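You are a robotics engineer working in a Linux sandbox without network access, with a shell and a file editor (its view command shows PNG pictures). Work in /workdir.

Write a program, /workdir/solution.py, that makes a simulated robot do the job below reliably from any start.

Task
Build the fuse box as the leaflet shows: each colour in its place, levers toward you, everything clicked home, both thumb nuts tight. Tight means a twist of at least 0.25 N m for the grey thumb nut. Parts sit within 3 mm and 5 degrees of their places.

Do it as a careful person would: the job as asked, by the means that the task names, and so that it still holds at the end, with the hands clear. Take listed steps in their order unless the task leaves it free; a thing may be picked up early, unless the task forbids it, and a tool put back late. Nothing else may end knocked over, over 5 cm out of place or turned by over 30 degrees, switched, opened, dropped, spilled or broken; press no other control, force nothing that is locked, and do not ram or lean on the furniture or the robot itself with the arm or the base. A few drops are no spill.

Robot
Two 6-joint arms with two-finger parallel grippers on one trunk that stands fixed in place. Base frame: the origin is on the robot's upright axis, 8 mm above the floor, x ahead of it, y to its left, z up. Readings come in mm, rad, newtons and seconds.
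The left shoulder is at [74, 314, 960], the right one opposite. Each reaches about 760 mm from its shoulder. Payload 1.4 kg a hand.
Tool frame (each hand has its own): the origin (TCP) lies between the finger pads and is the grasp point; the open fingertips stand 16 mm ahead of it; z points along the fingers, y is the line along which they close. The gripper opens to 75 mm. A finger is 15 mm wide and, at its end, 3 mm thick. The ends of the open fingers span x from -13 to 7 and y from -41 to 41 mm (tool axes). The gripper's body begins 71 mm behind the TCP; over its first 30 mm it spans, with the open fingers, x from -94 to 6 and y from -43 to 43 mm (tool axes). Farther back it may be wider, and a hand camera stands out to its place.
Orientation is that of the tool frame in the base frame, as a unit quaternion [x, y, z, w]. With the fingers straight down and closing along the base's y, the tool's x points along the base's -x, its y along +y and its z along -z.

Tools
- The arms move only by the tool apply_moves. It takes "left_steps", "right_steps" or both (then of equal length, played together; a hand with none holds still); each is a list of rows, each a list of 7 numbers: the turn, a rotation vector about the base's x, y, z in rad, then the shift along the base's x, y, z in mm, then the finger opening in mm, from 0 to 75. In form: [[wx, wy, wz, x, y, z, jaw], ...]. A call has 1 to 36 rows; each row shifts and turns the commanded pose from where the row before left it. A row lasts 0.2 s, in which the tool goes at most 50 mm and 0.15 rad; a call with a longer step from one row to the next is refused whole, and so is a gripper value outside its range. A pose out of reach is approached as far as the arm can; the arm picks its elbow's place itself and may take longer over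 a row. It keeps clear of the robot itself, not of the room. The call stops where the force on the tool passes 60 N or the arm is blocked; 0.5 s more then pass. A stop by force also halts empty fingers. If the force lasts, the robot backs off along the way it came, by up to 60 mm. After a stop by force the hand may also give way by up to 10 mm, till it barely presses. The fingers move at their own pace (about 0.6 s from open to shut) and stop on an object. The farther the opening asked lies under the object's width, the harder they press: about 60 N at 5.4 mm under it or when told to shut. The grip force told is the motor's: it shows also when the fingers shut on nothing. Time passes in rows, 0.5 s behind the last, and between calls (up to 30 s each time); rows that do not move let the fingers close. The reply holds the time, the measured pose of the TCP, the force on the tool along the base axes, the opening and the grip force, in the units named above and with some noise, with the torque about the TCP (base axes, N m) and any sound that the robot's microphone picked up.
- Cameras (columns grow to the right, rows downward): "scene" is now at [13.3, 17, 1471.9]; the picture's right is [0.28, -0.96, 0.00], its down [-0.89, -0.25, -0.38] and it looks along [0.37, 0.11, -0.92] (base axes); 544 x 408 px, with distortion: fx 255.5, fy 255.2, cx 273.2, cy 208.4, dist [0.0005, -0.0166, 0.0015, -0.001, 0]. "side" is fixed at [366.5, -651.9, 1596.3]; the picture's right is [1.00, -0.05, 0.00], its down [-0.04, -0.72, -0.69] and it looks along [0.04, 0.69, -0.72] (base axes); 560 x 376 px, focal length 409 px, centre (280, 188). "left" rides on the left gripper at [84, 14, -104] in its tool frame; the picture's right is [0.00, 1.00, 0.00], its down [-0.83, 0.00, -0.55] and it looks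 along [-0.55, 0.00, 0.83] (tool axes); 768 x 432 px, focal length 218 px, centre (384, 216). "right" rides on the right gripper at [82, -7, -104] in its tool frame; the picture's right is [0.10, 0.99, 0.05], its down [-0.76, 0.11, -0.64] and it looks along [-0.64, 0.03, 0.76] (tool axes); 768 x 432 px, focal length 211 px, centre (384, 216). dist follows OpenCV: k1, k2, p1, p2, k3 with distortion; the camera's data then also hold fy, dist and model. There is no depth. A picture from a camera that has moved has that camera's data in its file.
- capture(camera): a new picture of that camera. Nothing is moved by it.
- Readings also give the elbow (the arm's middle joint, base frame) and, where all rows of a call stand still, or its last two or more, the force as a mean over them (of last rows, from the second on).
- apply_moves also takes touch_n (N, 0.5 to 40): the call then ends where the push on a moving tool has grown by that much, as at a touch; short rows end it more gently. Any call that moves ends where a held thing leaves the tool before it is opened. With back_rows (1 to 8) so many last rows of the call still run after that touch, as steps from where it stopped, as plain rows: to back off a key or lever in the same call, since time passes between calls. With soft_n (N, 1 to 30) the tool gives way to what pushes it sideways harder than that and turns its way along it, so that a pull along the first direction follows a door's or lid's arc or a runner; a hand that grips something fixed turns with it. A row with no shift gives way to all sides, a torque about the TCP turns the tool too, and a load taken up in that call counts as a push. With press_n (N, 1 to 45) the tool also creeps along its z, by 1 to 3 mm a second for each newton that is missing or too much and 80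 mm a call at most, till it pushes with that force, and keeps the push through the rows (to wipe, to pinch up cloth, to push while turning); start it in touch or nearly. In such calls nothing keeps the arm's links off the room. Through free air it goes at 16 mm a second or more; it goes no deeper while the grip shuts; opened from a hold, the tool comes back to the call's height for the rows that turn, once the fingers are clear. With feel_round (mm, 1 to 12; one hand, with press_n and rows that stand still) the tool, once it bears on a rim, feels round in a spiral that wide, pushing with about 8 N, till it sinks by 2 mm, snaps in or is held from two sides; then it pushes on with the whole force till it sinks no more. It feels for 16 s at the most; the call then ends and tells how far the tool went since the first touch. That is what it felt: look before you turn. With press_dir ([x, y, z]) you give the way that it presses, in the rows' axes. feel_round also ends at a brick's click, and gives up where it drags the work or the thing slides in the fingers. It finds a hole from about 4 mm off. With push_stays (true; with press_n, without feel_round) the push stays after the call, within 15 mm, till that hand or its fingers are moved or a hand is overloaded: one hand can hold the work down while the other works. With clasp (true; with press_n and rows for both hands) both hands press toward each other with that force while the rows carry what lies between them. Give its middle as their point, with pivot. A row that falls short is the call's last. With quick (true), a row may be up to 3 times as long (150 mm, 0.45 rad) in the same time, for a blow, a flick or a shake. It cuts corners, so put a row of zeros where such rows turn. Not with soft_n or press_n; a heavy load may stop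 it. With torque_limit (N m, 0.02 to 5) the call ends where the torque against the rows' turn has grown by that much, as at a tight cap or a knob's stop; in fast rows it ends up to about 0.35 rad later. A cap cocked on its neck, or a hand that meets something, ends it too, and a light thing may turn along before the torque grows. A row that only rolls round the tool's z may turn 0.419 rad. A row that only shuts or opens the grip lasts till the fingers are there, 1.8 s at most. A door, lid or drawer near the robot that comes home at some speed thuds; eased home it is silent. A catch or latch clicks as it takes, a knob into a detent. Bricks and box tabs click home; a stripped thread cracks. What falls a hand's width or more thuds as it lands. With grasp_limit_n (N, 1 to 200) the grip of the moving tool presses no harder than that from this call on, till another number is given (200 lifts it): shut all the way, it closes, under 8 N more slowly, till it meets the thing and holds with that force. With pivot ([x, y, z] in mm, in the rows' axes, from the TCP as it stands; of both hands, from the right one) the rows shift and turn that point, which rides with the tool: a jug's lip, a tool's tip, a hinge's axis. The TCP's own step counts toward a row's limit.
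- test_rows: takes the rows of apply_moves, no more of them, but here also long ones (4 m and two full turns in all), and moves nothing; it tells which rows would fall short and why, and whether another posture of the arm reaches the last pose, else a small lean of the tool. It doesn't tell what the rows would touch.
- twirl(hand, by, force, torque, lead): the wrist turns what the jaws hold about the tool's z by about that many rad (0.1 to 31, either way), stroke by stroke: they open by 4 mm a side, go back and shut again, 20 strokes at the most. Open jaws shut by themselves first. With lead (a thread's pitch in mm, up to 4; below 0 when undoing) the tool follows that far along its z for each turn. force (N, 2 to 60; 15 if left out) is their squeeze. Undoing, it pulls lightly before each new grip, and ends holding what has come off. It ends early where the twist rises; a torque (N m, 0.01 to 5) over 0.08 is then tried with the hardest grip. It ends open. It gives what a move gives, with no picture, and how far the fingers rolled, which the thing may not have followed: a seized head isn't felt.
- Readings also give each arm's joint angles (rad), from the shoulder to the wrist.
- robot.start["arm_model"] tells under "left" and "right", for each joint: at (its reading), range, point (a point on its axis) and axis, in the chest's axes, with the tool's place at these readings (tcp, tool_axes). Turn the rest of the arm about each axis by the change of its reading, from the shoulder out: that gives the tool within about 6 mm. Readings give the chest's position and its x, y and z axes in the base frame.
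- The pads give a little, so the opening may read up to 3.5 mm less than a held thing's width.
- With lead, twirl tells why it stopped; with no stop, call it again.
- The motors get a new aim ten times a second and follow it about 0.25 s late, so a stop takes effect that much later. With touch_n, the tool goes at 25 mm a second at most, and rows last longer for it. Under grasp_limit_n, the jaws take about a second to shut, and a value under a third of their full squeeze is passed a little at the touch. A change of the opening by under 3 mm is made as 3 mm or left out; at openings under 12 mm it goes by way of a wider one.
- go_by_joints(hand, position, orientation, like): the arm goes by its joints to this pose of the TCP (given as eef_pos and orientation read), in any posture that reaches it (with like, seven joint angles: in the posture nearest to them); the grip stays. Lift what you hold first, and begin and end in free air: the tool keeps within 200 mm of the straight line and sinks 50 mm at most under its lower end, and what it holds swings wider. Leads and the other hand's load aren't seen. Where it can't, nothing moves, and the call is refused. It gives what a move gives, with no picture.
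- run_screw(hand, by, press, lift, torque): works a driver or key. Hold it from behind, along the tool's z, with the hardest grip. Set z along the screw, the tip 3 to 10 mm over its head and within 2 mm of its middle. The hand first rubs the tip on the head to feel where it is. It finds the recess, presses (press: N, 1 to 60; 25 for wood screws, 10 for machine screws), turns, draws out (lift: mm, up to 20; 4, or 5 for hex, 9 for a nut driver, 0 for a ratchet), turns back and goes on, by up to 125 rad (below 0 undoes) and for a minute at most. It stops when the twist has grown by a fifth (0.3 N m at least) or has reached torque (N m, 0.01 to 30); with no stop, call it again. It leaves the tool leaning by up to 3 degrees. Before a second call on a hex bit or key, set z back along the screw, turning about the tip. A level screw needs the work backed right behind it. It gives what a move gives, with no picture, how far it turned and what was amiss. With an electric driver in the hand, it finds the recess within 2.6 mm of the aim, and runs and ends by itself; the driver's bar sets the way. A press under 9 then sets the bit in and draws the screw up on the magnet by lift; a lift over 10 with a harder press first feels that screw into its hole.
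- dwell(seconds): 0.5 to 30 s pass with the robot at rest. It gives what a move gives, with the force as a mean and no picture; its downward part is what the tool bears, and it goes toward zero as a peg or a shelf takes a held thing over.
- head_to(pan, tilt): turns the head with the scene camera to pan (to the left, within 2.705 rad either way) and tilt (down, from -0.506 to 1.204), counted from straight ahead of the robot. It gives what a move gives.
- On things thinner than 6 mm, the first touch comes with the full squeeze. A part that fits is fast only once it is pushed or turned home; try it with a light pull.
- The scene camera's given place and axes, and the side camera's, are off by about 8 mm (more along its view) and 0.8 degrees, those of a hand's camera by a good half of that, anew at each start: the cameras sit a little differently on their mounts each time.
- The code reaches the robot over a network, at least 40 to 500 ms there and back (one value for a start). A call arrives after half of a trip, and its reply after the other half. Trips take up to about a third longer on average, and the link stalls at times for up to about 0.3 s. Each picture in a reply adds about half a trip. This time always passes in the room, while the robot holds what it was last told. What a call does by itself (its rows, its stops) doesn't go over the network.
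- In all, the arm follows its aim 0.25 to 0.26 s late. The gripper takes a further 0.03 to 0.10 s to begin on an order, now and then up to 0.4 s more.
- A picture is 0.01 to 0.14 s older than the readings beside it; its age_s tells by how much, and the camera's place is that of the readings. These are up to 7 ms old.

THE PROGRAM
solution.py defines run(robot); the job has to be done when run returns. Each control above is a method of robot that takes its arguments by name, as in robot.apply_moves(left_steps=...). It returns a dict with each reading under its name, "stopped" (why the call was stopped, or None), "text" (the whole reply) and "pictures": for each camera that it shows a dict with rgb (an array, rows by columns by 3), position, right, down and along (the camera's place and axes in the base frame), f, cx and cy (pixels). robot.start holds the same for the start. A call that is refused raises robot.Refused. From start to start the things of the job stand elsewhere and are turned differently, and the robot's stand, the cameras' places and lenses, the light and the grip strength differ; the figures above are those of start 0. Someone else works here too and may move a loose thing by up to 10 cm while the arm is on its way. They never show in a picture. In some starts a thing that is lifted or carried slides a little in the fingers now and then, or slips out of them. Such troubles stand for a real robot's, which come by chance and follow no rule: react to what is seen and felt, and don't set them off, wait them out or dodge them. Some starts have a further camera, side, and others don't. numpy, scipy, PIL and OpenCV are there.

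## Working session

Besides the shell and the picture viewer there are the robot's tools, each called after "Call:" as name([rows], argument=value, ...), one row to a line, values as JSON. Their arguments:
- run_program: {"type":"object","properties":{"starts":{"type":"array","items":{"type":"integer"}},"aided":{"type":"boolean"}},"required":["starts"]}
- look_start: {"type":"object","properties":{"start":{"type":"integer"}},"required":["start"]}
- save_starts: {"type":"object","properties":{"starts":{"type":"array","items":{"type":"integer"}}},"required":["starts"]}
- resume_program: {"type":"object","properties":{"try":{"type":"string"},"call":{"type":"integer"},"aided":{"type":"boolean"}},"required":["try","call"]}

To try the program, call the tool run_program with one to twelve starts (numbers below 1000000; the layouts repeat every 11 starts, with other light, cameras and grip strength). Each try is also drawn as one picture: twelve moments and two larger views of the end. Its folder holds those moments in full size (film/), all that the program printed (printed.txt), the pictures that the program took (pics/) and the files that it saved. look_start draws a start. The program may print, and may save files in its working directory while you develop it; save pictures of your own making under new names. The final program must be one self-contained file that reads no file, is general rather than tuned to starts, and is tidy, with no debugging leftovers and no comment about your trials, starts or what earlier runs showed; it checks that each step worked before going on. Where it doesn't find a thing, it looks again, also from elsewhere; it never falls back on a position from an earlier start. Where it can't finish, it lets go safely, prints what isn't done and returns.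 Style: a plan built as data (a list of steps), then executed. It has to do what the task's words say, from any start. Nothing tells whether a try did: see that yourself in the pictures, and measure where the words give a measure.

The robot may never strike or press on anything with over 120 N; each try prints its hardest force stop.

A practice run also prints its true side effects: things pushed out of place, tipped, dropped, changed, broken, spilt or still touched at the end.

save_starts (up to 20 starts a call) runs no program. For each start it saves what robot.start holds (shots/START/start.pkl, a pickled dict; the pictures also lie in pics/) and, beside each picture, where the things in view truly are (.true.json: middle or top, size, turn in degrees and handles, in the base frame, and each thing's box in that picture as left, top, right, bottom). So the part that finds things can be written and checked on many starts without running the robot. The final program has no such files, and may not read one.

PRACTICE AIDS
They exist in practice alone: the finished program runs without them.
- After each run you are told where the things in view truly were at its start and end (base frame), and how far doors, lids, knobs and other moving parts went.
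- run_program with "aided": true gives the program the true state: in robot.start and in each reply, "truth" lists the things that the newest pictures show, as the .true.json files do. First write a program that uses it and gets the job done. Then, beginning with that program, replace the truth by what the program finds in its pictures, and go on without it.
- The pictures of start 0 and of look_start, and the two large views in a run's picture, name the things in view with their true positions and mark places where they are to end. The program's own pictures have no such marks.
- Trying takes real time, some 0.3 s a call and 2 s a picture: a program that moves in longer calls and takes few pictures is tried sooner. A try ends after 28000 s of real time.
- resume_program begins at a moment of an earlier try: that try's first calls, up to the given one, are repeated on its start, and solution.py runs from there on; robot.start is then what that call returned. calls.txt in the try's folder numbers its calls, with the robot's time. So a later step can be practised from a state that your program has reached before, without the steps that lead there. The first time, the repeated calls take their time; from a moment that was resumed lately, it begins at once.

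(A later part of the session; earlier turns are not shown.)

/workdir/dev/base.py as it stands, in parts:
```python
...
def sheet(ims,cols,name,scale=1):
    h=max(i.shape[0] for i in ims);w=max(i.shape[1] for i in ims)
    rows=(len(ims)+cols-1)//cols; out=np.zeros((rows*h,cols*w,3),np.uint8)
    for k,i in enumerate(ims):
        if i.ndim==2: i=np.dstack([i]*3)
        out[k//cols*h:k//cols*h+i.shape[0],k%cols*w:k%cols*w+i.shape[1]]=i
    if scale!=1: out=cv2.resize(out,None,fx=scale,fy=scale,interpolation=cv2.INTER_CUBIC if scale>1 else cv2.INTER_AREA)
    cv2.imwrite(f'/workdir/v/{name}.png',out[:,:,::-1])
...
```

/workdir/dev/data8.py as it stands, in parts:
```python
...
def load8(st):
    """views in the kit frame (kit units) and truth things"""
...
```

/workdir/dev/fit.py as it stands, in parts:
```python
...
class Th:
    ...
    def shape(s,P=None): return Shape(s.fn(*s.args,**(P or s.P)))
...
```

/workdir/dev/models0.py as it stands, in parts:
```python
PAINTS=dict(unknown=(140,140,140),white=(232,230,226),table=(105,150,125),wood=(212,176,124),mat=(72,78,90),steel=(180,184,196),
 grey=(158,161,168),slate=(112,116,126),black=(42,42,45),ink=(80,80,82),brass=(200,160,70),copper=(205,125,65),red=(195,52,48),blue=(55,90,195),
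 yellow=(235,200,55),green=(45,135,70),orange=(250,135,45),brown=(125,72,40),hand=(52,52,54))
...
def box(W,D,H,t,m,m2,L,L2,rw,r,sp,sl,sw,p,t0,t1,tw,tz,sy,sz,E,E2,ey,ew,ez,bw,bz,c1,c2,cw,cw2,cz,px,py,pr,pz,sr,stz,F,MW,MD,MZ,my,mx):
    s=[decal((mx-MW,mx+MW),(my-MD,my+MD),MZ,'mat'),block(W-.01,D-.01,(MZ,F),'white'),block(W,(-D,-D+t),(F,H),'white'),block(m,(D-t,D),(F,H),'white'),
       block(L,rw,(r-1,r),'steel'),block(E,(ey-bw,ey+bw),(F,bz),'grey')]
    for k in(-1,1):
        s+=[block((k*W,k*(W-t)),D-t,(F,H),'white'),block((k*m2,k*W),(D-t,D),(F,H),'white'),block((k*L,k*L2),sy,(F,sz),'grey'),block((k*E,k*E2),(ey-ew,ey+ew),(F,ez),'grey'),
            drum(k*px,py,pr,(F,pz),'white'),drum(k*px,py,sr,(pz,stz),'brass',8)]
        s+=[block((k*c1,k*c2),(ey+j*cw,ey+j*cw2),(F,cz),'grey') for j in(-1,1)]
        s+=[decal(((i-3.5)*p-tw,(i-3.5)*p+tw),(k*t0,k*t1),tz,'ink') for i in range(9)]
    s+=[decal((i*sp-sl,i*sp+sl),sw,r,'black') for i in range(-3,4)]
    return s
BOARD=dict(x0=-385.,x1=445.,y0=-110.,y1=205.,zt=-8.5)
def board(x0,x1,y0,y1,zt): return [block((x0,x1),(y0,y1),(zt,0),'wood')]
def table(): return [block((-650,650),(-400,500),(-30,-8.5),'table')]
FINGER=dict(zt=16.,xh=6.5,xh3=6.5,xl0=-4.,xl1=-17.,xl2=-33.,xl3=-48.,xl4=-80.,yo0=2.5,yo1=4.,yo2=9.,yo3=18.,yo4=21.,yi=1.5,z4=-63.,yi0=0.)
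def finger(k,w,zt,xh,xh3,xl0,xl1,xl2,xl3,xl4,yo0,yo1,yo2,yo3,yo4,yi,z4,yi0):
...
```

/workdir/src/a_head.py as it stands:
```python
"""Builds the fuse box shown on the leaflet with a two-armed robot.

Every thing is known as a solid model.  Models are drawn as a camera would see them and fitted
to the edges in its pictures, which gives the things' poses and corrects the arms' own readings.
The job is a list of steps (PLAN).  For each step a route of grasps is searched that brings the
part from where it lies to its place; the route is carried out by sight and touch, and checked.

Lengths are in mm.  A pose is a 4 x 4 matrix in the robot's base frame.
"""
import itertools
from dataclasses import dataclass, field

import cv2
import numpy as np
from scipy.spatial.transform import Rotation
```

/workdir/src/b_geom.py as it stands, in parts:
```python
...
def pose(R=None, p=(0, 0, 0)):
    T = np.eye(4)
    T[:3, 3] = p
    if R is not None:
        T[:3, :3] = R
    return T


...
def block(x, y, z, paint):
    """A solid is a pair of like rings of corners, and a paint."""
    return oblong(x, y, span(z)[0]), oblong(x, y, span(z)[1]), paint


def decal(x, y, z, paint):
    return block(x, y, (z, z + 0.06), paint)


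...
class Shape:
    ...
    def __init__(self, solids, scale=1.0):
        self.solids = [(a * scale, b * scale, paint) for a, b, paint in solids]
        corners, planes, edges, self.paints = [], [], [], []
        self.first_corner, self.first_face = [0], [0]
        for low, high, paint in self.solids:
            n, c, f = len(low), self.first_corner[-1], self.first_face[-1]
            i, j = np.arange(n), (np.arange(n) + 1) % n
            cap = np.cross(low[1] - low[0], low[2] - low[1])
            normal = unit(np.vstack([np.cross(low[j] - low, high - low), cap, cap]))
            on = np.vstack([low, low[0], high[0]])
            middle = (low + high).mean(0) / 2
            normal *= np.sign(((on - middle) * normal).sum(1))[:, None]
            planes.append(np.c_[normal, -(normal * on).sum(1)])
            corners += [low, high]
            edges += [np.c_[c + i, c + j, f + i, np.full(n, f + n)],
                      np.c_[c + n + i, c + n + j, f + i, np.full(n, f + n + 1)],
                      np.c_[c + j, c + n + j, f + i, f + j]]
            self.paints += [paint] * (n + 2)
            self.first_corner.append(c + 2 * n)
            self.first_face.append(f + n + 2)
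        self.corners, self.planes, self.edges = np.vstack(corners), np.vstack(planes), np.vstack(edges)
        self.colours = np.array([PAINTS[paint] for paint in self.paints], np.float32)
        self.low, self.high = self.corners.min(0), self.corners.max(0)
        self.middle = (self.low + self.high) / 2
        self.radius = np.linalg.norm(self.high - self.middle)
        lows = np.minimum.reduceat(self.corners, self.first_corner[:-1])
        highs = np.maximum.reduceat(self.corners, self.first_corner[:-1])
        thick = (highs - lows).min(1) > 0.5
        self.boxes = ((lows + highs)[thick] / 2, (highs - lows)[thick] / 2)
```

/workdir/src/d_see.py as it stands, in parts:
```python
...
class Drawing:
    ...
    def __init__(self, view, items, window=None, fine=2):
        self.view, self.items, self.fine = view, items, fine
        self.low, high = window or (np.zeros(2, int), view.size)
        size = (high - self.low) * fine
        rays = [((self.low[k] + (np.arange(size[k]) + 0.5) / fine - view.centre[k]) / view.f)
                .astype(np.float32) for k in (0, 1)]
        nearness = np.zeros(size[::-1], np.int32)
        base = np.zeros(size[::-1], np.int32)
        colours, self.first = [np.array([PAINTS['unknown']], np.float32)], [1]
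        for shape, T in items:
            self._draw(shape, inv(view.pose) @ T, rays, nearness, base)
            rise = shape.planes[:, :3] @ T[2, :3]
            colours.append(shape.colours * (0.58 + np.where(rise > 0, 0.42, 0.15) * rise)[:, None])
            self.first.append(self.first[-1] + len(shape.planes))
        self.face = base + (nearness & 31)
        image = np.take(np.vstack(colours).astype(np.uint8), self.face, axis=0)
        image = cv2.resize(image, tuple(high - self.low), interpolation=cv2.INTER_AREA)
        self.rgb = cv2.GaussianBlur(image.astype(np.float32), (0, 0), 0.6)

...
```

```bash
cd /workdir && for f in base lib find0 simple2 fit bundle data8; do echo "### $f"; cat dev/$f.py; done; ls runs/008_start1 runs/008_start1/* | head -40; ls shots/1 shots/1/*
```

```text
### base
import numpy as np, pickle, cv2, json, glob
from scipy.spatial.transform import Rotation as Rot
np.set_printoptions(precision=3,suppress=True,linewidth=160)
def shot(s): return pickle.load(open(f'/workdir/shots/{s}/start.pkl','rb'))
def truth(s):
    seen={}
    for f in glob.glob(f'/workdir/shots/{s}/pics/*.true.json'):
        for t in json.load(open(f))['things']: seen[(t['name'],tuple(t['centre']))]=t
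    return [seen[k] for k in sorted(seen)]
def ray(p,uv):
    K=np.array([[p['f'],0,p['cx']],[0,p.get('fy',p['f']),p['cy']],[0,0,1.]])
    n=cv2.undistortPoints(np.array([[uv]],float),K,np.array(p.get('dist',np.zeros(5)),float))[0,0]
    d=n[0]*p['right']+n[1]*p['down']+p['along']; return d/np.linalg.norm(d)
def tri(obs):
    A=np.zeros((3,3));b=np.zeros(3)
    for p,uv in obs:
        d=ray(p,uv);M=np.eye(3)-np.outer(d,d);A+=M;b+=M@p['position']
    return np.linalg.solve(A,b)
def onz(p,uv,z):
    d=ray(p,uv); return p['position']+d*(z-p['position'][2])/d[2]
def loadpics(run):
    return [list(r['pictures'].values())[0] for r in pickle.load(open(glob.glob(f'/workdir/runs/{run:03d}_*')[0]+'/log.pkl','rb')) if r['pictures']]
def sheet(ims,cols,name,scale=1):
    h=max(i.shape[0] for i in ims);w=max(i.shape[1] for i in ims)
    rows=(len(ims)+cols-1)//cols; out=np.zeros((rows*h,cols*w,3),np.uint8)
    for k,i in enumerate(ims):
        if i.ndim==2: i=np.dstack([i]*3)
        out[k//cols*h:k//cols*h+i.shape[0],k%cols*w:k%cols*w+i.shape[1]]=i
    if scale!=1: out=cv2.resize(out,None,fx=scale,fy=scale,interpolation=cv2.INTER_CUBIC if scale>1 else cv2.INTER_AREA)
    cv2.imwrite(f'/workdir/v/{name}.png',out[:,:,::-1])
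def zoom(img,x0,y0,x1,y1,s,grid=20,gain=1,gamma=1):
    o=cv2.resize(np.ascontiguousarray(img[y0:y1,x0:x1]),None,fx=s,fy=s,interpolation=cv2.INTER_CUBIC)
    o=np.clip(255*(o/255.*gain)**gamma,0,255).astype(np.uint8)
    if grid:
        for x in range((x0//grid+1)*grid,x1,grid):
            X=int((x-x0+.5)*s); cv2.line(o,(X,0),(X,8),(255,0,0),1); cv2.putText(o,str(x),(X-12,20),0,.4,(255,0,0),1)
            for y in range((y0//grid+1)*grid,y1,grid): cv2.circle(o,(X,int((y-y0+.5)*s)),1,(255,0,0),-1)
        for y in range((y0//grid+1)*grid,y1,grid):
            Y=int((y-y0+.5)*s); cv2.line(o,(0,Y),(8,Y),(255,0,0),1); cv2.putText(o,str(y),(10,Y+4),0,.4,(255,0,0),1)
    return o
def flip(p):
    q=dict(p); q['rgb']=np.ascontiguousarray(p['rgb'][::-1,::-1]); q['right']=-p['right']; q['down']=-p['down']; return q
def plot(series,title='',w=320,h=260,ylim=None):
    im=np.full((h,w,3),255,np.uint8); X=np.concatenate([s[0] for s in series]); Y=np.concatenate([s[1] for s in series])
    x0,x1=X.min(),X.max()+1e-9; y0,y1=ylim or (Y.min(),Y.max()+1e-9)
    f=lambda x,y:(int(10+(x-x0)/(x1-x0)*(w-20)),int(h-15-(y-y0)/(y1-y0)*(h-30)))
    cv2.line(im,f(x0,0),f(x1,0),(200,200,200)); cv2.line(im,f(0,y0),f(0,y1),(200,200,200))
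    for k,(x,y) in enumerate(series):
        c=tuple(int(a) for a in cv2.cvtColor(np.uint8([[[k*47%180,255,200]]]),cv2.COLOR_HSV2RGB)[0,0])
        for a,b in zip(x,y): cv2.circle(im,f(a,b),2,c,-1)
    cv2.putText(im,f'{title} x {x0:.2f}..{x1:.2f} y {y0:.1f}..{y1:.1f}',(3,11),0,.4,(0,0,0)); cv2.rectangle(im,(0,0),(w-1,h-1),(0,0,0)); return im
### lib
import sys,time,os; sys.path.insert(0,'/workdir/dev')
from base import *
for f in ['src/a_head.py','src/b_geom.py','dev/models0.py','src/d_see.py','src/e_arm.py','dev/find0.py','dev/simple2.py']: exec(compile(open(os.path.join('/workdir',f)).read(),f,'exec'))
def rundir(run,start=None): return glob.glob(f'/workdir/runs/{run:03d}_start'+('*' if start is None else str(start)))[0]
def loadviews(run,start=None):
    out=[]; last=None
    for r in pickle.load(open(rundir(run,start)+'/log.pkl','rb')):
        for c,p in r['pictures'].items():
            v=View(flip(p) if c in('left','right') else p); v.cam=c; v.r=r; v.tag=r.get('tag')
            if 'last' in r and c in SIDES: v.tool=toolpose(r['last'],c); v.w=r['last'][c+'_gripper_width']
            out.append(v)
    return out
def overlay(v,E,s=2,win=None,Ms=None):
    o=cv2.resize(v.rgb.astype(np.uint8),None,fx=s,fy=s,interpolation=cv2.INTER_CUBIC)
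    for j,e in enumerate(E):
        off=e.places-(e.pixels*e.normal).sum(1)[:,None]; g=(e.trust*np.exp(-.5*off**2)).max(1) if len(off) else []
        for p,q in zip(e.pixels,g): cv2.circle(o,(int((p[0]*s-.5)*16),int((p[1]*s-.5)*16)),16 if s>=2 else 8,(0,255,0) if q>.25 else (255,0,0),-1,cv2.LINE_AA,4)
    if win: o=o[int(win[1]*s):int(win[3]*s),int(win[0]*s):int(win[2]*s)]
    return o
### find0

def from_above(view, image, z, x=(200, 850), y=(-600, 680), step=3.0):
    X, Y = np.meshgrid(np.arange(*x, step), np.arange(*y, step), indexing='ij')
    return sample(image, view.project(np.dstack([X, Y, np.full(X.shape, z)])))

def find_box(view, BOXS, GROUND):
    best = (-1,)
    seen = np.log(from_above(view, view.rgb, 755) + 25)
    for yaw in range(-126, -53, 4):
        T = shift(480, 50, 747) @ turn('z', yaw)
        drawn = Drawing(view, [(BOXS, T), (GROUND, T)], fine=1).rgb
        model = np.log(from_above(view, drawn, 755, (480 - 120, 480 + 120), (50 - 150, 50 + 150)) + 25)
        _, score, _, (j, i) = cv2.minMaxLoc(cv2.matchTemplate(seen, model, cv2.TM_CCOEFF_NORMED))
        best = max(best, (score, yaw, 200 + 3 * i + 120, -600 + 3 * j + 150))
    return shift(best[2], best[3], 747) @ turn('z', best[1]), best[0]

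def fit_pose(view, items, spread, reaches):
    items = list(items)
    for reach in reaches:
        shape, T = items[0]
        e = Edges(Drawing(view, items, view.window(items[:1], 12)), 0, reach)
        x, info, sup = adjust([e], lambda x: [inv(view.pose) @ nudge(T, x)], np.zeros(6), spread, reach)
        D = nudge(T, x) @ inv(T)
        items = [(s, D @ t) for s, t in items]
    return items[0][1], sup[0] / max(len(e.points), 1), len(e.points)
### simple2
import pickle
def orient(head=0,pitch=0,roll=0): return turn('z',head)@turn('y',180-pitch)@turn('z',roll)
def toolpose(r,h): return pose(Rotation.from_quat(r[h+'_orientation']).as_matrix(),r[h+'_eef_pos'])
def aimed(h,p,pitch,roll=0,side=0):
    d=np.array(p)-ROOT[h]; return shift(p)@turn('z',np.degrees(np.arctan2(d[1],d[0])))@turn('x',side)@orient(0,pitch,roll)
class Sim:
    def __init__(s,robot):
        s.r=robot; s.last=robot.start; s.log=[]; s.cur={h:toolpose(s.last,h) for h in SIDES}; s.jaw={h:75 for h in SIDES}
    def run(s,h,Ts,hold=2,quiet=True,**kw):
        rows=[]
        for T in Ts:
            g=gap(s.cur[h],T); rows.append([*g[3:],*g[:3],s.jaw[h]]); s.cur[h]=T
        rows+=[[0]*6+[s.jaw[h]]]*hold
        for i in range(0,len(rows),36): r=s.r.apply_moves(**{h+'_steps':rows[i:i+36]},**kw)
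        s.last=r
        extra=[l for l in r['text'].split('\n') if not any(k in l for k in('clock','_eef','_orient','_force','_mean','_ft_','_gripper','_joint a','_elbow','chest','head pan','joints allow'))]
        g=gap(s.cur[h],toolpose(r,h))
        if not quiet or r['stopped'] or extra: print(h,s.cur[h][:3,3].round(1),'err',g[:3].round(1),np.degrees(g[3:]).round(1),'F',r[h+'_wrist_force'],'w',r[h+'_gripper_width'],r[h+'_grasp_force'],r['stopped'],extra)
        if 'out of reach' in r['text'] or r['stopped']: s.cur[h]=toolpose(r,h)
        return r
    def path(s,h,A,T):
        a,b=joints(h,A)[0],joints(h,T)[0]
        for n in range(1,200):
            P=linkage(h,np.linspace(a,b,n+1))[0]
            if all(d<45 and w<7.8 for d,w in (apart(u,v) for u,v in zip(P,P[1:]))): return P[1:]
    def go(s,h,T,jaw=None,**kw):
        if jaw is not None: s.jaw[h]=jaw
        assert joints(h,T)[1]>0,(h,T)
        return s.run(h,s.path(h,s.cur[h],T),**kw)
    def line(s,h,T,jaw=None,step=30,**kw):
        if jaw is not None: s.jaw[h]=jaw
        g=gap(s.cur[h],T); n=int(max(np.linalg.norm(g[:3])/step,np.linalg.norm(g[3:])/.12))+1
        return s.run(h,[nudge(s.cur[h],g*k/n) for k in range(1,n+1)],**kw)
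    def snap(s,c,tag=''):
        r=s.r.capture(camera=c); r['tag']=tag; r['last']={k:v for k,v in s.last.items() if k!='pictures'}; s.log.append(r); return r
    def save(s): pickle.dump(s.log,open('log.pkl','wb'))
def park(h): return aimed(h,[230,520 if h=='left' else -520,960],0)
### fit
exec(open('/workdir/dev/lib.py').read())
class Th:
    def __init__(s,fn,P,T,spread=None,args=(),use=True,only=None):
        s.fn,s.P,s.T,s.args,s.use,s.only=fn,P,T,args,use,only; s.spread=None if spread is None else np.array(spread,float)
    def shape(s,P=None): return Shape(s.fn(*s.args,**(P or s.P)))
def gfit(views,things,free,reaches,camspread=(20,20,20,.1,.1,.1),psig=3.,extra=None,verbose=True):
    """free: list of (dict,key)"""
    for reach in reaches:
        n=0; ci={}; ti={}; sp=[]; x0=[]
        for v in views:
            if getattr(v,'same',None) is not None: ci[id(v)]=ci[id(v.same)]
            elif camspread is not None: ci[id(v)]=n; n+=6; sp+=list(camspread); x0+=list(gap(getattr(v,'prior',v.pose),v.pose))
        for t in things:
            if t.spread is not None: ti[id(t)]=n; n+=6; sp+=list(t.spread); x0+=[0]*6
        p0=n; n+=len(free); sp=np.array(sp+[psig]*len(free)); x0=np.array(x0+[0.]*len(free))
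        shapes={id(t):t.shape() for t in things}; dsh={}
        for t in things:
            dsh[id(t)]=[(p0+j,(t.shape({**P,k:P[k]+.01}).corners-shapes[id(t)].corners)/.01) for j,(P,k) in enumerate(free) if P is t.P]
        sets=[]
        for v in views:
            ts=[t for t in things if t.only is None or v in t.only]
            d=Drawing(v,[(shapes[id(t)],t.T) for t in ts]+(extra(v) if extra else [])); v.E=[]
            for j,t in enumerate(ts):
                if not t.use: continue
                e=Edges(d,j,reach); v.E.append(e)
                if len(e.points): sets.append((v,t,e,e.points.copy(),[(k,dc[e.ends[:,0]]*(1-e.share)+dc[e.ends[:,1]]*e.share) for k,dc in dsh[id(t)]]))
        x=np.zeros(n)
        def Mof(v,t,a,b): return inv(nudge(v.pose,a))@nudge(t.T,b)
        for slack in np.r_[np.geomspace(max(reach*.6,.9),.8,5),.7]:
            H=np.diag(sp**-2.); g=-(x+x0)/sp**2; tot=0; cnt=0; ss=0
            for v,t,e,P0,dP in sets:
                e.points=P0+sum(d*x[k] for k,d in dP) if dP else P0
                a=x[ci[id(v)]:][:6] if id(v) in ci else np.zeros(6); b=x[ti[id(t)]:][:6] if id(t) in ti else np.zeros(6)
                M=Mof(v,t,a,b); miss,w,sl=e.misses(M,slack); cols=[];J=[]
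                for k in range(6):
                    h=np.eye(6)[k]*1e-4
                    if id(v) in ci: cols.append(ci[id(v)]+k); J.append(sl@((Mof(v,t,a+h,b)-M)[:3].ravel()/1e-4))
                    if id(t) in ti: cols.append(ti[id(t)]+k); J.append(sl@((Mof(v,t,a,b+h)-M)[:3].ravel()/1e-4))
                gl=sl.reshape(-1,3,4)[:,:,3]@M[:3,:3]
                for k,d in dP: cols.append(k); J.append((gl*d).sum(1))
                J=np.array(J).T; H[np.ix_(cols,cols)]+=J.T@(J*w[:,None]); g[cols]+=J.T@(w*miss); tot+=w.sum(); cnt+=len(w); ss+=(w*miss**2).sum()
                e.w=w
            x+=np.linalg.solve(H,g)
        for v in views:
            if id(v) in ci: v.pose=nudge(v.pose,x[ci[id(v)]:][:6])
        for t in things:
            if id(t) in ti: t.T=nudge(t.T,x[ti[id(t)]:][:6])
        for j,(P,k) in enumerate(free): P[k]=float(P[k]+x[p0+j])
    sd=np.sqrt(np.diag(np.linalg.inv(H)))[p0:]
    if verbose: print('support',round(tot/cnt,3),'rms',round(np.sqrt(ss/tot),3),' '.join(f'{k}={P[k]:.2f}'+(f'(±{s:.1f})' if s>.25 else '') for (P,k),s in zip(free,sd)))
def toolpose(r,h): return pose(Rotation.from_quat(r[h+'_orientation']).as_matrix(),r[h+'_eef_pos'])
### bundle
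exec(open('/workdir/dev/fit.py').read())
def torques(h,T):
    q=joints(h,T)[0]; _,P,A=linkage(h,q)
    com=[(P[1]+P[2])/2,(P[2]+P[3])/2,(P[3]+P[4])/2,apply(T,[-40,0,-105])]; m=[1.2,.9,.5,.75]; first=[1,2,3,5]
    tau=np.zeros(6)
    for c,mm,f in zip(com,m,first):
        for j in range(f+1): tau[j]+=A[j]@np.cross(c-P[j],[0,0,-9.81*mm])/1000
    return q,P,A,tau
def bend(P,A,d):
    D=np.eye(4)
    for p,a,e in zip(P,A,d):
        R=spin(a*e); D=D@pose(R,p-R@p)
    return D
SP=np.r_[[20,20,20,1e-6,1e-6,.05,.001],np.tile(np.r_[[.04]*6,[3,3,3,.015,.015,.015],[1e-6,.003,.003,.01,.02,.03],[1e-6,1e-6,1e-6,.003,.003,.01]],2)]
def predict(v,x):
    y=x[7:].reshape(2,4,6)[SIDES.index(v.cam)]; q,P,A,tau=v.k
    return bend(P,A,y[0]+y[2]*tau+y[3]*np.tanh(tau/.03))@v.told@twist(y[1])
def tokit(C,T,sc,x):
    K=inv(nudge(T,x[:6]))@C; K[:3,3]/=sc*(1+x[6]); return K
def calibrate(V,T,sc,x):
    U=[v for v in V if v.good]; z=x/SP; w=np.ones(len(U))
    for v in U: v.W=np.linalg.cholesky(np.linalg.inv(np.linalg.inv(v.info)*4+np.diag([.4,.4,.4,.001,.001,.001])**2)).T
    def res(z): return np.r_[np.concatenate([k*v.W@gap(tokit(predict(v,z*SP),T,sc,z*SP),v.pose) for v,k in zip(U,w)]),z]
    for it in range(3):
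        r0=res(z); J=np.array([(res(z+e*1e-3)-r0)/1e-3 for e in np.eye(len(z))]).T; z=z-np.linalg.lstsq(J,r0,rcond=None)[0]
        w[:]=1; e=(res(z)[:-len(z)].reshape(-1,6)**2).sum(1); w[:]=1/np.sqrt(1+e/12)
    x=z*SP; G=np.array([gap(tokit(predict(v,x),T,sc,x),v.pose) for v in U])
    print(len(U),'med',np.median(abs(G[:,:3]),0).round(2),np.degrees(np.median(abs(G[:,3:]),0)).round(2),'rms',np.sqrt((G[:,:3]**2).mean(0)).round(2),np.degrees(np.sqrt((G[:,3:]**2).mean(0))).round(2),'z',round(T[2,3]+x[2],1),'sc',round(x[6],4),flush=True)
    return x
def occl(v,sc): 
    H=hand(v.w); return [(Shape(H.solids,1/sc),v.pose@pose((inv(v.told)@v.tool)[:3,:3],(inv(v.told)@v.tool)[:3,3]/sc))]
### data8
exec(open('/workdir/dev/bundle.py').read())
CAL=pickle.load(open('/workdir/dev/cal2.pkl','rb'))[1]
_s=sample
def sample(image,pixels): return _s(image.astype(np.float32,copy=False),pixels)
def load8(st):
    """views in the kit frame (kit units) and truth things"""
    T,sc,x=CAL[st]; V=[v for v in loadviews(8,st) if v.cam in SIDES]; things={}
    for v in V:
        v.k=torques(v.cam,v.tool); v.sc=sc; v.st=st; v.pose=v.prior=tokit(predict(v,x),T,sc,x); v.raw=None; v.rgb=v.rgb.astype(np.uint8); v.r=None
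    out=[]
    for t in truth(st):
        K=tokit(shift(t['centre'])@turn('z',t['yaw']),T,sc,x); out.append((t['name'],K,t))
    return V,out
def crops(V,p,rad,n=6,size=300,mind=0):
    c=[]
    for v in V:
        l=apply(inv(v.pose),p); u=v.pixels(l)
        if l[2]>30 and 30<u[0]<738 and 30<u[1]<410 and not(u[1]<225 and 250<u[0]<560): c.append((np.linalg.norm(l),v,u,rad*v.f/l[2]))
    c.sort(key=lambda a:a[0]); o=[]
    for d,v,u,r in c[:n]:
        s=size/2/r; im=cv2.warpAffine(v.rgb,np.array([[s,0,size/2-u[0]*s],[0,s,size/2-u[1]*s]]),(size,size),flags=cv2.INTER_CUBIC); o.append(np.clip(255*(im/255.)**.75,0,255).astype(np.uint8))
    return o
runs/008_start1/calls.txt
runs/008_start1/film.png
runs/008_start1/log.pkl
runs/008_start1/printed.txt
runs/008_start1/solution.py

runs/008_start1:
calls.txt
film
film.png
log.pkl
pics
printed.txt
solution.py

runs/008_start1/film:
00_0s.png
01_8s.png
02_18s.png
03_30s.png
04_43s.png
05_56s.png
06_81s.png
07_92s.png
08_105s.png
09_117s.png
10_132s.png
11_146s.png

runs/008_start1/pics:
000_left.json
000_left.png
000_right.json
000_right.png
000_scene.json
000_scene.png
000_side.json
000_side.png
005_scene.json
005_scene.png
shots/1/start.pkl

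shots/1:
pics
start.pkl

shots/1/pics:
000_left.json
000_left.png
000_left.true.json
000_right.json
000_right.png
000_right.true.json
000_scene.json
000_scene.png
000_scene.true.json
000_side.json
000_side.png
000_side.true.json
```

View /workdir/start0/pics/000_scene.png

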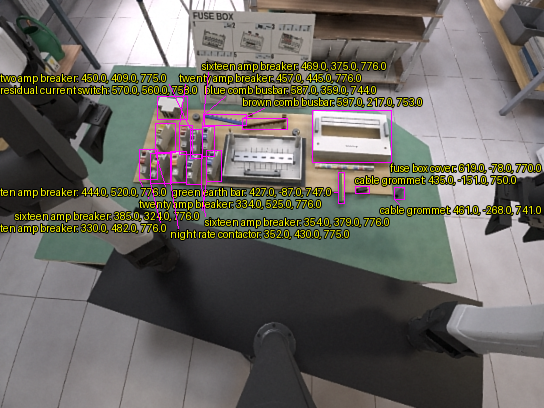

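```bash
cd /workdir && ls v | head -80; cat > /tmp/t.py <<'E'
exec(open('/workdir/dev/data8.py').read())
V,tr=load8(3)
for i,v in enumerate(V): print(i,v.cam,v.tag,v.w,v.pose[:3,3].round(0),v.pose[:3,2].round(2))
for n,K,t in tr: print(n,K[:3,3].round(0),{k:t[k] for k in t if k not in('name','box')})
E
OMP_NUM_THREADS=1 python /tmp/t.py
```

```text
a.png
b.png
c.png
0 left box 74.9 [-165. -188.  220.] [-0.06  0.88 -0.47]
1 left box 50.0 [-225. -129.  218.] [ 0.53  0.64 -0.55]
2 left box 24.8 [-195. -126.  201.] [ 0.54  0.69 -0.48]
3 left box 0.0 [-254.  -78.  190.] [ 0.68  0.63 -0.37]
4 left box 74.2 [-245. -135.  182.] [ 0.74  0.61 -0.29]
5 left box 74.2 [-248.  -44.  221.] [ 0.91  0.22 -0.35]
6 left box 74.2 [-182.  -67.  199.] [ 0.85  0.04 -0.53]
7 left box 74.2 [-181.  -49.  242.] [ 0.88  0.13 -0.45]
8 left box 74.2 [-138.    7.  181.] [ 0.89  0.12 -0.43]
9 left box 74.2 [-148.    3.  191.] [ 0.63 -0.35 -0.69]
10 left box 74.2 [-195.  -32.  193.] [ 0.85  0.15 -0.5 ]
11 left box 74.2 [-129.  -84.  239.] [ 0.6   0.38 -0.7 ]
12 left box 74.2 [-121.  -27.  255.] [ 0.26 -0.16 -0.95]
13 left box 74.2 [  29. -167.  202.] [ 0.3   0.88 -0.38]
14 left box 74.2 [  23. -173.  272.] [-0.32  0.61 -0.73]
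15 left box 74.2 [  48. -107.  264.] [-0.46  0.5  -0.73]
16 left box 74.2 [  -6. -247.  198.] [ 0.03  0.88 -0.47]
17 left box 74.2 [ -55. -152.  242.] [ 0.1   0.93 -0.36]
18 left box 74.2 [  -9. -239.  185.] [-0.23  0.82 -0.52]
19 left box 74.2 [-159. -196.  147.] [ 0.22  0.97 -0.13]
20 left box 74.2 [-205. -120.  170.] [ 0.87  0.27 -0.41]
21 left box 74.2 [-208. -140.  197.] [ 0.54  0.77 -0.33]
22 left leaflet 74.2 [-90.  34. 111.] [0.51 0.85 0.08]
23 left survey 74.2 [-285. -117.  231.] [ 0.2   0.66 -0.73]
24 left survey 74.2 [-347.   -8.  152.] [ 0.09  0.95 -0.29]
25 left survey 74.2 [-224.    0.  127.] [ 0.31  0.94 -0.13]
26 right box 74.9 [ 168. -146.  233.] [-0.3   0.66 -0.69]
27 right box 50.0 [  67. -213.  268.] [-0.38  0.64 -0.67]
28 right box 24.8 [ -32. -193.  194.] [-0.36  0.77 -0.52]
29 right box 0.0 [-102. -162.  225.] [ 0.18  0.81 -0.56]
30 right box 74.9 [ -78. -206.  266.] [ 0.13  0.94 -0.32]
31 right box 74.9 [ 126. -200.  205.] [-0.33  0.92 -0.22]
32 right box 74.9 [ 144. -222.  177.] [-0.03  0.97 -0.25]
33 right box 74.9 [ 104. -237.  198.] [-0.71  0.63 -0.32]
34 right box 74.9 [ 217. -156.  226.] [-0.42  0.86 -0.28]
35 right box 74.9 [213. -35. 258.] [-0.69  0.33 -0.64]
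36 right box 74.9 [  97. -137.  266.] [-0.7   0.02 -0.71]
37 right box 74.9 [ 121. -151.  283.] [-0.69  0.07 -0.72]
38 right box 74.9 [120. -80. 282.] [-0.44  0.25 -0.86]
39 right box 74.9 [ 85. -65. 232.] [-0.56  0.03 -0.83]
40 right box 74.9 [  21. -190.  268.] [-0.48  0.12 -0.87]
41 right box 74.9 [ -84. -207.  227.] [-0.23  0.72 -0.65]
42 right box 74.9 [-12.  65. 336.] [ 0.18  0.47 -0.86]
43 right box 74.9 [253.  50. 184.] [-0.84  0.18 -0.52]
44 right box 74.9 [ 95.  82. 256.] [-0.75 -0.27 -0.6 ]
45 right box 74.9 [140. -59. 226.] [-0.68 -0.07 -0.73]
46 right box 74.9 [ -44. -217.  278.] [-0.    0.87 -0.49]
47 right box 74.9 [  67. -272.  204.] [ 0.27  0.89 -0.37]
48 right survey 74.9 [ 280. -144.  229.] [-0.13  0.71 -0.69]
49 right survey 74.9 [275. -12. 200.] [-0.14  0.81 -0.56]
50 right survey 74.9 [119.  20. 185.] [-0.43  0.8  -0.42]
blue comb busbar [ 46. 164.  -2.] {'centre': [657.0, -143.0, 746.0], 'size': [152.0, 6.0, 19.0], 'yaw': 80.0, 'tilt': 90, 'foot_top_z': [743.0, 749.0]}
brown comb busbar [ 26. 138.  10.] {'centre': [634.0, -120.0, 757.0], 'size': [152.0, 6.0, 19.0], 'yaw': -100.0, 'tilt': 0, 'foot_top_z': [747.0, 766.0]}
cable grommet [ 356. -105.    3.] {'centre': [361.0, -408.0, 751.0], 'size': [34.0, 11.0, 16.0], 'yaw': -108.0, 'tilt': 0, 'foot_top_z': [743.0, 759.0]}
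cable grommet [477.  37.  -5.] {'centre': [482.0, -541.0, 743.0], 'size': [34.0, 11.0, 16.0], 'yaw': 160.0, 'tilt': 0, 'foot_top_z': [735.0, 751.0]}
fuse box cover [297.  90.  24.] {'centre': [555.0, -375.0, 771.0], 'size': [240.0, 160.0, 57.0], 'yaw': 79.0, 'tilt': 0, 'foot_top_z': [743.0, 800.0]}
green earth bar [ 275. -101.    1.] {'centre': [374.0, -330.0, 749.0], 'size': [103.0, 11.0, 15.0], 'yaw': 168.0, 'tilt': 90, 'foot_top_z': [743.0, 754.0]}
night rate contactor [-321.   75.   28.] {'centre': [616.0, 221.0, 775.0], 'size': [16.0, 84.0, 65.0], 'yaw': 98.0, 'tilt': 0, 'foot_top_z': [743.0, 808.0]}
residual current switch [-384.  196.   13.] {'centre': [740.0, 267.0, 760.0], 'size': [33.0, 84.0, 69.0], 'yaw': 111.0, 'tilt': 90, 'foot_top_z': [743.0, 776.0]}
sixteen amp breaker [-139.  -41.   30.] {'centre': [482.0, 60.0, 777.0], 'size': [16.0, 84.0, 68.0], 'yaw': -112.0, 'tilt': 0, 'foot_top_z': [743.0, 810.0]}
sixteen amp breaker [-259.  -39.   30.] {'centre': [499.0, 175.0, 777.0], 'size': [16.0, 84.0, 68.0], 'yaw': -86.0, 'tilt': 0, 'foot_top_z': [743.0, 810.0]}
sixteen amp breaker [-294.  -40.   30.] {'centre': [502.0, 209.0, 777.0], 'size': [16.0, 84.0, 68.0], 'yaw': 97.0, 'tilt': 0, 'foot_top_z': [743.0, 810.0]}
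ten amp breaker [-219.  -30.   29.] {'centre': [503.0, 136.0, 776.0], 'size': [16.0, 84.0, 67.0], 'yaw': -80.0, 'tilt': 0, 'foot_top_z': [743.0, 810.0]}
ten amp breaker [-379.  -43.   29.] {'centre': [510.0, 291.0, 776.0], 'size': [16.0, 84.0, 67.0], 'yaw': -107.0, 'tilt': 0, 'foot_top_z': [743.0, 810.0]}
twenty amp breaker [-205.   65.   30.] {'centre': [592.0, 111.0, 777.0], 'size': [16.0, 84.0, 69.0], 'yaw': -88.0, 'tilt': 0, 'foot_top_z': [743.0, 811.0]}
twenty amp breaker [-257.   64.   30.] {'centre': [598.0, 161.0, 777.0], 'size': [16.0, 84.0, 69.0], 'yaw': 68.0, 'tilt': 0, 'foot_top_z': [743.0, 811.0]}
two amp breaker [-150.   89.   29.] {'centre': [609.0, 55.0, 776.0], 'size': [16.0, 84.0, 66.0], 'yaw': -69.0, 'tilt': 0, 'foot_top_z': [743.0, 809.0]}
```

```bash
cd /workdir && cat > /tmp/t.py <<'E'
exec(open('/workdir/dev/data8.py').read())
V,tr=load8(3)
sheet([V[i].rgb for i in (22,23,24,48,49,50)],2,'a')
E
OMP_NUM_THREADS=1 python /tmp/t.py
```

```text
(no output)
```

View /workdir/v/a.png

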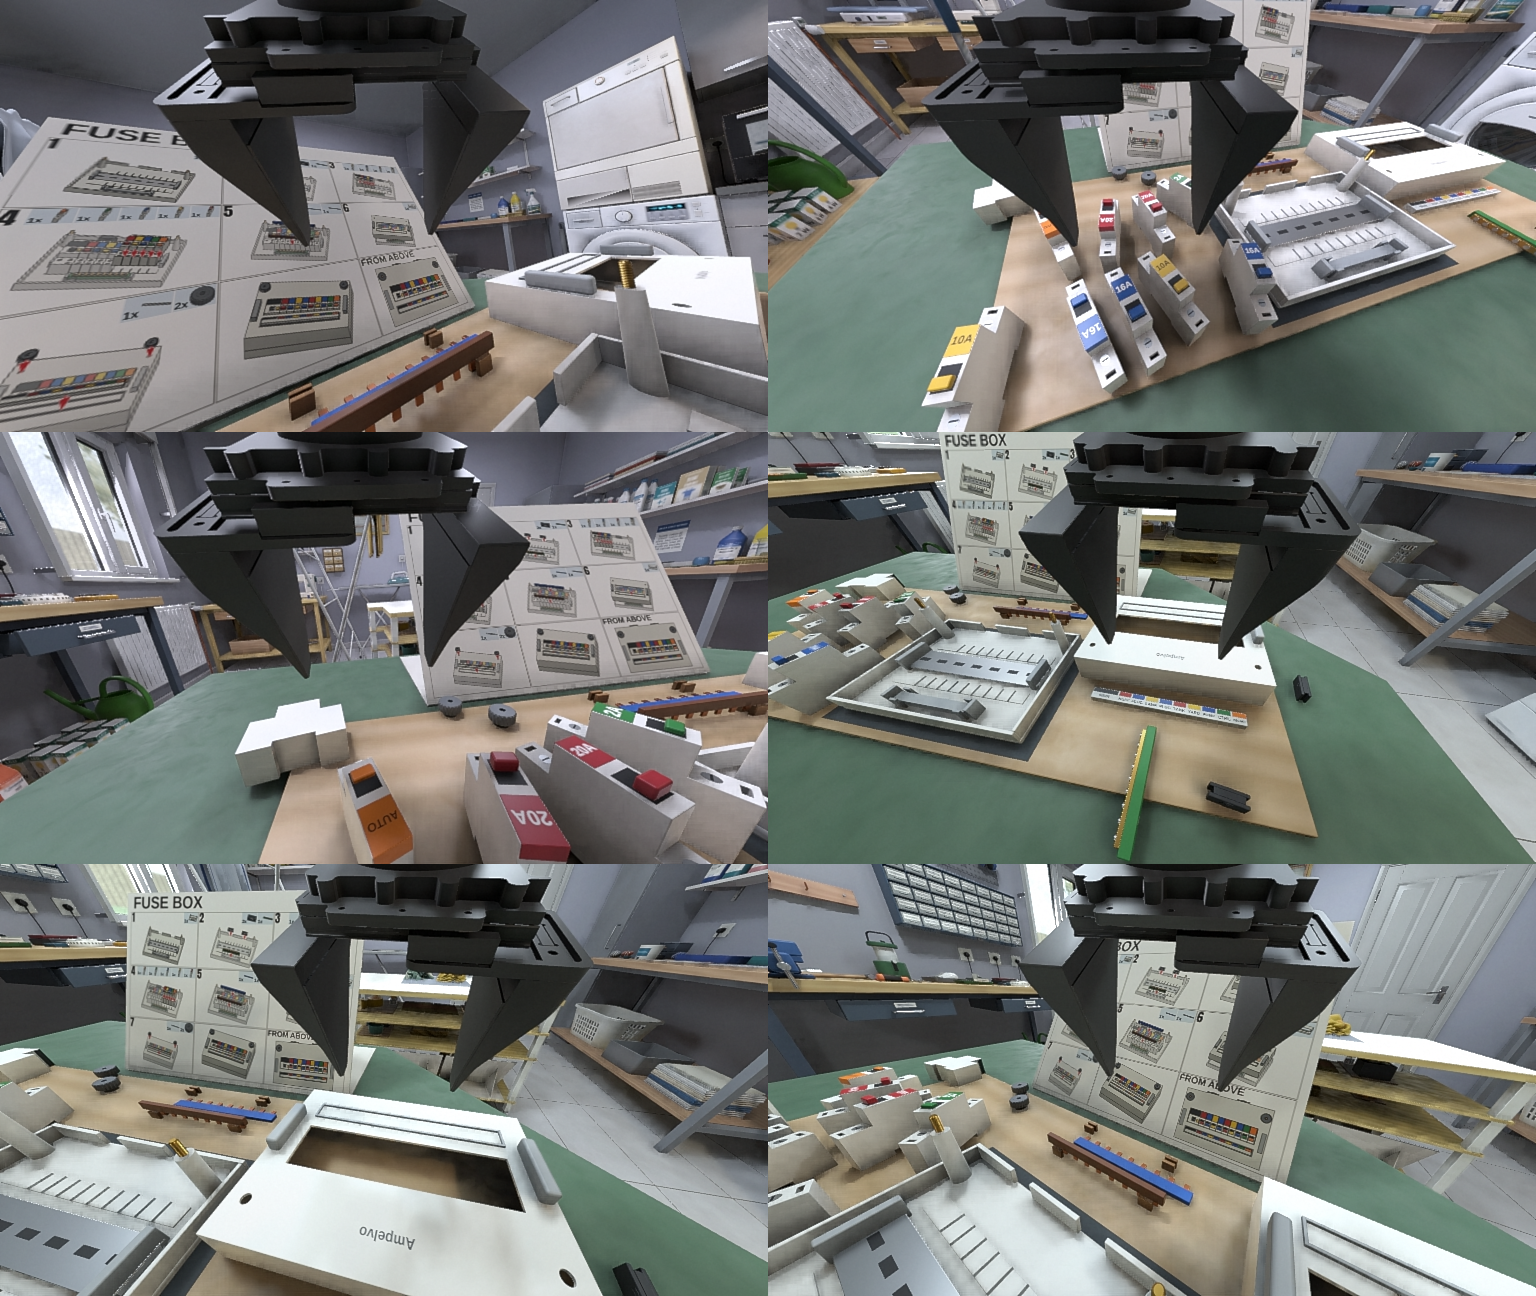

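```bash
cd /workdir && python - <<'E'
import re
s=open('src/d_see.py').read()
s=s.replace("""        self.face = base + (nearness & 31)
""","""        self.face, self.nearness = base + (nearness & 31), nearness.view(np.float32)
        self.paint = np.concatenate([[0]] + [shape.paints for shape, _ in items])
""")
open('src/d_see.py','w').write(s)
s=open('src/b_geom.py').read()
s=s.replace("self.paints += [paint] * (n + 2)","paints += [list(PAINTS).index(paint)] * (n + 2)").replace("corners, planes, edges, self.paints = [], [], [], []","corners, planes, edges, paints = [], [], [], []")
s=s.replace("        self.colours = np.array([PAINTS[paint] for paint in self.paints], np.float32)\n","        self.paints = np.array(paints)\n        self.colours = np.array(list(PAINTS.values()), np.float32)[paints]\n")
s+='''
    def depth(self, points):
        """How far points lie inside the shape (below zero: about how far outside)."""
        heights = points @ self.planes[:, :3].T + self.planes[:, 3]
        return -np.maximum.reduceat(heights, self.first_face[:-1], axis=-1).min(-1)

    @cached_property
    def dots(self):
        """Points on the outside, with normals and paints.  Rare paints get more than their share."""
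        found = []
        for (low, high, _), first in zip(self.solids, self.first_face):
            n = len(low)
            faces = [np.array([low[i], low[(i + 1) % n], high[(i + 1) % n], high[i]]) for i in range(n)]
            for f, ring in enumerate(faces + [low, high], first):
                found += [(ring[[0, i, i + 1]], f) for i in range(1, len(ring) - 1)]
        corners, face = map(np.array, zip(*found))
        area = np.linalg.norm(np.cross(corners[:, 1] - corners[:, 0], corners[:, 2] - corners[:, 0]), axis=1)
        odds = area / np.bincount(self.paints[face], area)[self.paints[face]] ** 0.7
        chance = np.random.default_rng(0)
        pick = chance.choice(len(face), 600, p=odds / odds.sum())
        points = np.einsum('nk,nkc->nc', chance.dirichlet([1, 1, 1], 600), corners[pick])
        normals = self.planes[face[pick], :3]
        keep = np.flatnonzero(self.depth(points + 0.03 * normals) < 0)[:240]
        return points[keep], normals[keep], self.paints[face[pick]][keep]
'''
open('src/b_geom.py','w').write(s)
s=open('src/a_head.py').read()
s=s.replace("from dataclasses import dataclass, field\n","from dataclasses import dataclass, field\nfrom functools import cached_property\n")
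open('src/a_head.py','w').write(s)
s=open('dev/models0.py').read()
a=s.index("BOARD=dict"); b=s.index("FINGER=dict")
s=s[:a]+'''BENCH=dict(x0=-415.,x1=415.,y0=-107.,y1=199.,zb=-2.5,zt=-10.5,MW=139.77,MD=96.03,MZ=-1.43,hx=61.,hy0=137.,hy1=184.,hL=7.,ha=2.,hb=6.,hz=9.)
def bench(x0,x1,y0,y1,zb,zt,MW,MD,MZ,hx,hy0,hy1,hL,ha,hb,hz):
    return [block((x0,x1),(y0,y1),(zt,zb),'wood'),block(MW,MD,(zb,MZ),'mat')]+[block((k*hx-hL,k*hx+hL),(y+j*ha,y+j*hb),(zb,hz),'oak') for k in(-1,1) for j in(-1,1) for y in(hy0,hy1)]
def table(): return [block((-650,650),(-300,400),(-30,BENCH['zt']),'table')]
'''+s[b:]
s=s.replace("s=[decal((mx-MW,mx+MW),(my-MD,my+MD),MZ,'mat'),block(W-.01","s=[block(W-.01")
open('dev/models0.py','w').write(s)
E
cat > /tmp/t.py <<'E'
exec(open('/workdir/dev/data8.py').read())
ims=[]
for st in (1,3,4,6,7,10):
    V,tr=load8(st)
    print(st,[(n[:9],K[:3,3].round(0).tolist(),t['tilt']) for n,K,t in tr if t['tilt']>2])
    sv=[v for v in V if v.tag=='survey']
    ims+=[sv[0].rgb,sv[3].rgb]
sheet(ims,2,'a',0.8)
E
OMP_NUM_THREADS=1 python /tmp/t.py
```

```text
1 [('blue comb', [8.0, 192.0, 14.0], 3), ('brown com', [-168.0, 217.0, -7.0], 90), ('night rat', [-321.0, -119.0, 6.0], 97), ('residual ', [-423.0, 107.0, 17.0], 90)]
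3 [('blue comb', [46.0, 164.0, -2.0], 90), ('green ear', [275.0, -101.0, 1.0], 90), ('residual ', [-384.0, 196.0, 13.0], 90)]
4 [('night rat', [-408.0, 68.0, 5.0], 90), ('residual ', [-339.0, 177.0, 13.0], 90)]
6 [('brown com', [17.0, 151.0, 9.0], 4), ('night rat', [-312.0, -75.0, 5.0], 90), ('residual ', [-313.0, 179.0, 14.0], 90)]
7 [('blue comb', [153.0, 228.0, -9.0], 90), ('green ear', [243.0, -106.0, 3.0], 90), ('residual ', [-381.0, 168.0, 14.0], 90)]
10 [('brown com', [-24.0, 144.0, 4.0], 7), ('cable gro', [186.0, -105.0, -1.0], 21), ('residual ', [-376.0, 161.0, 12.0], 90)]
```

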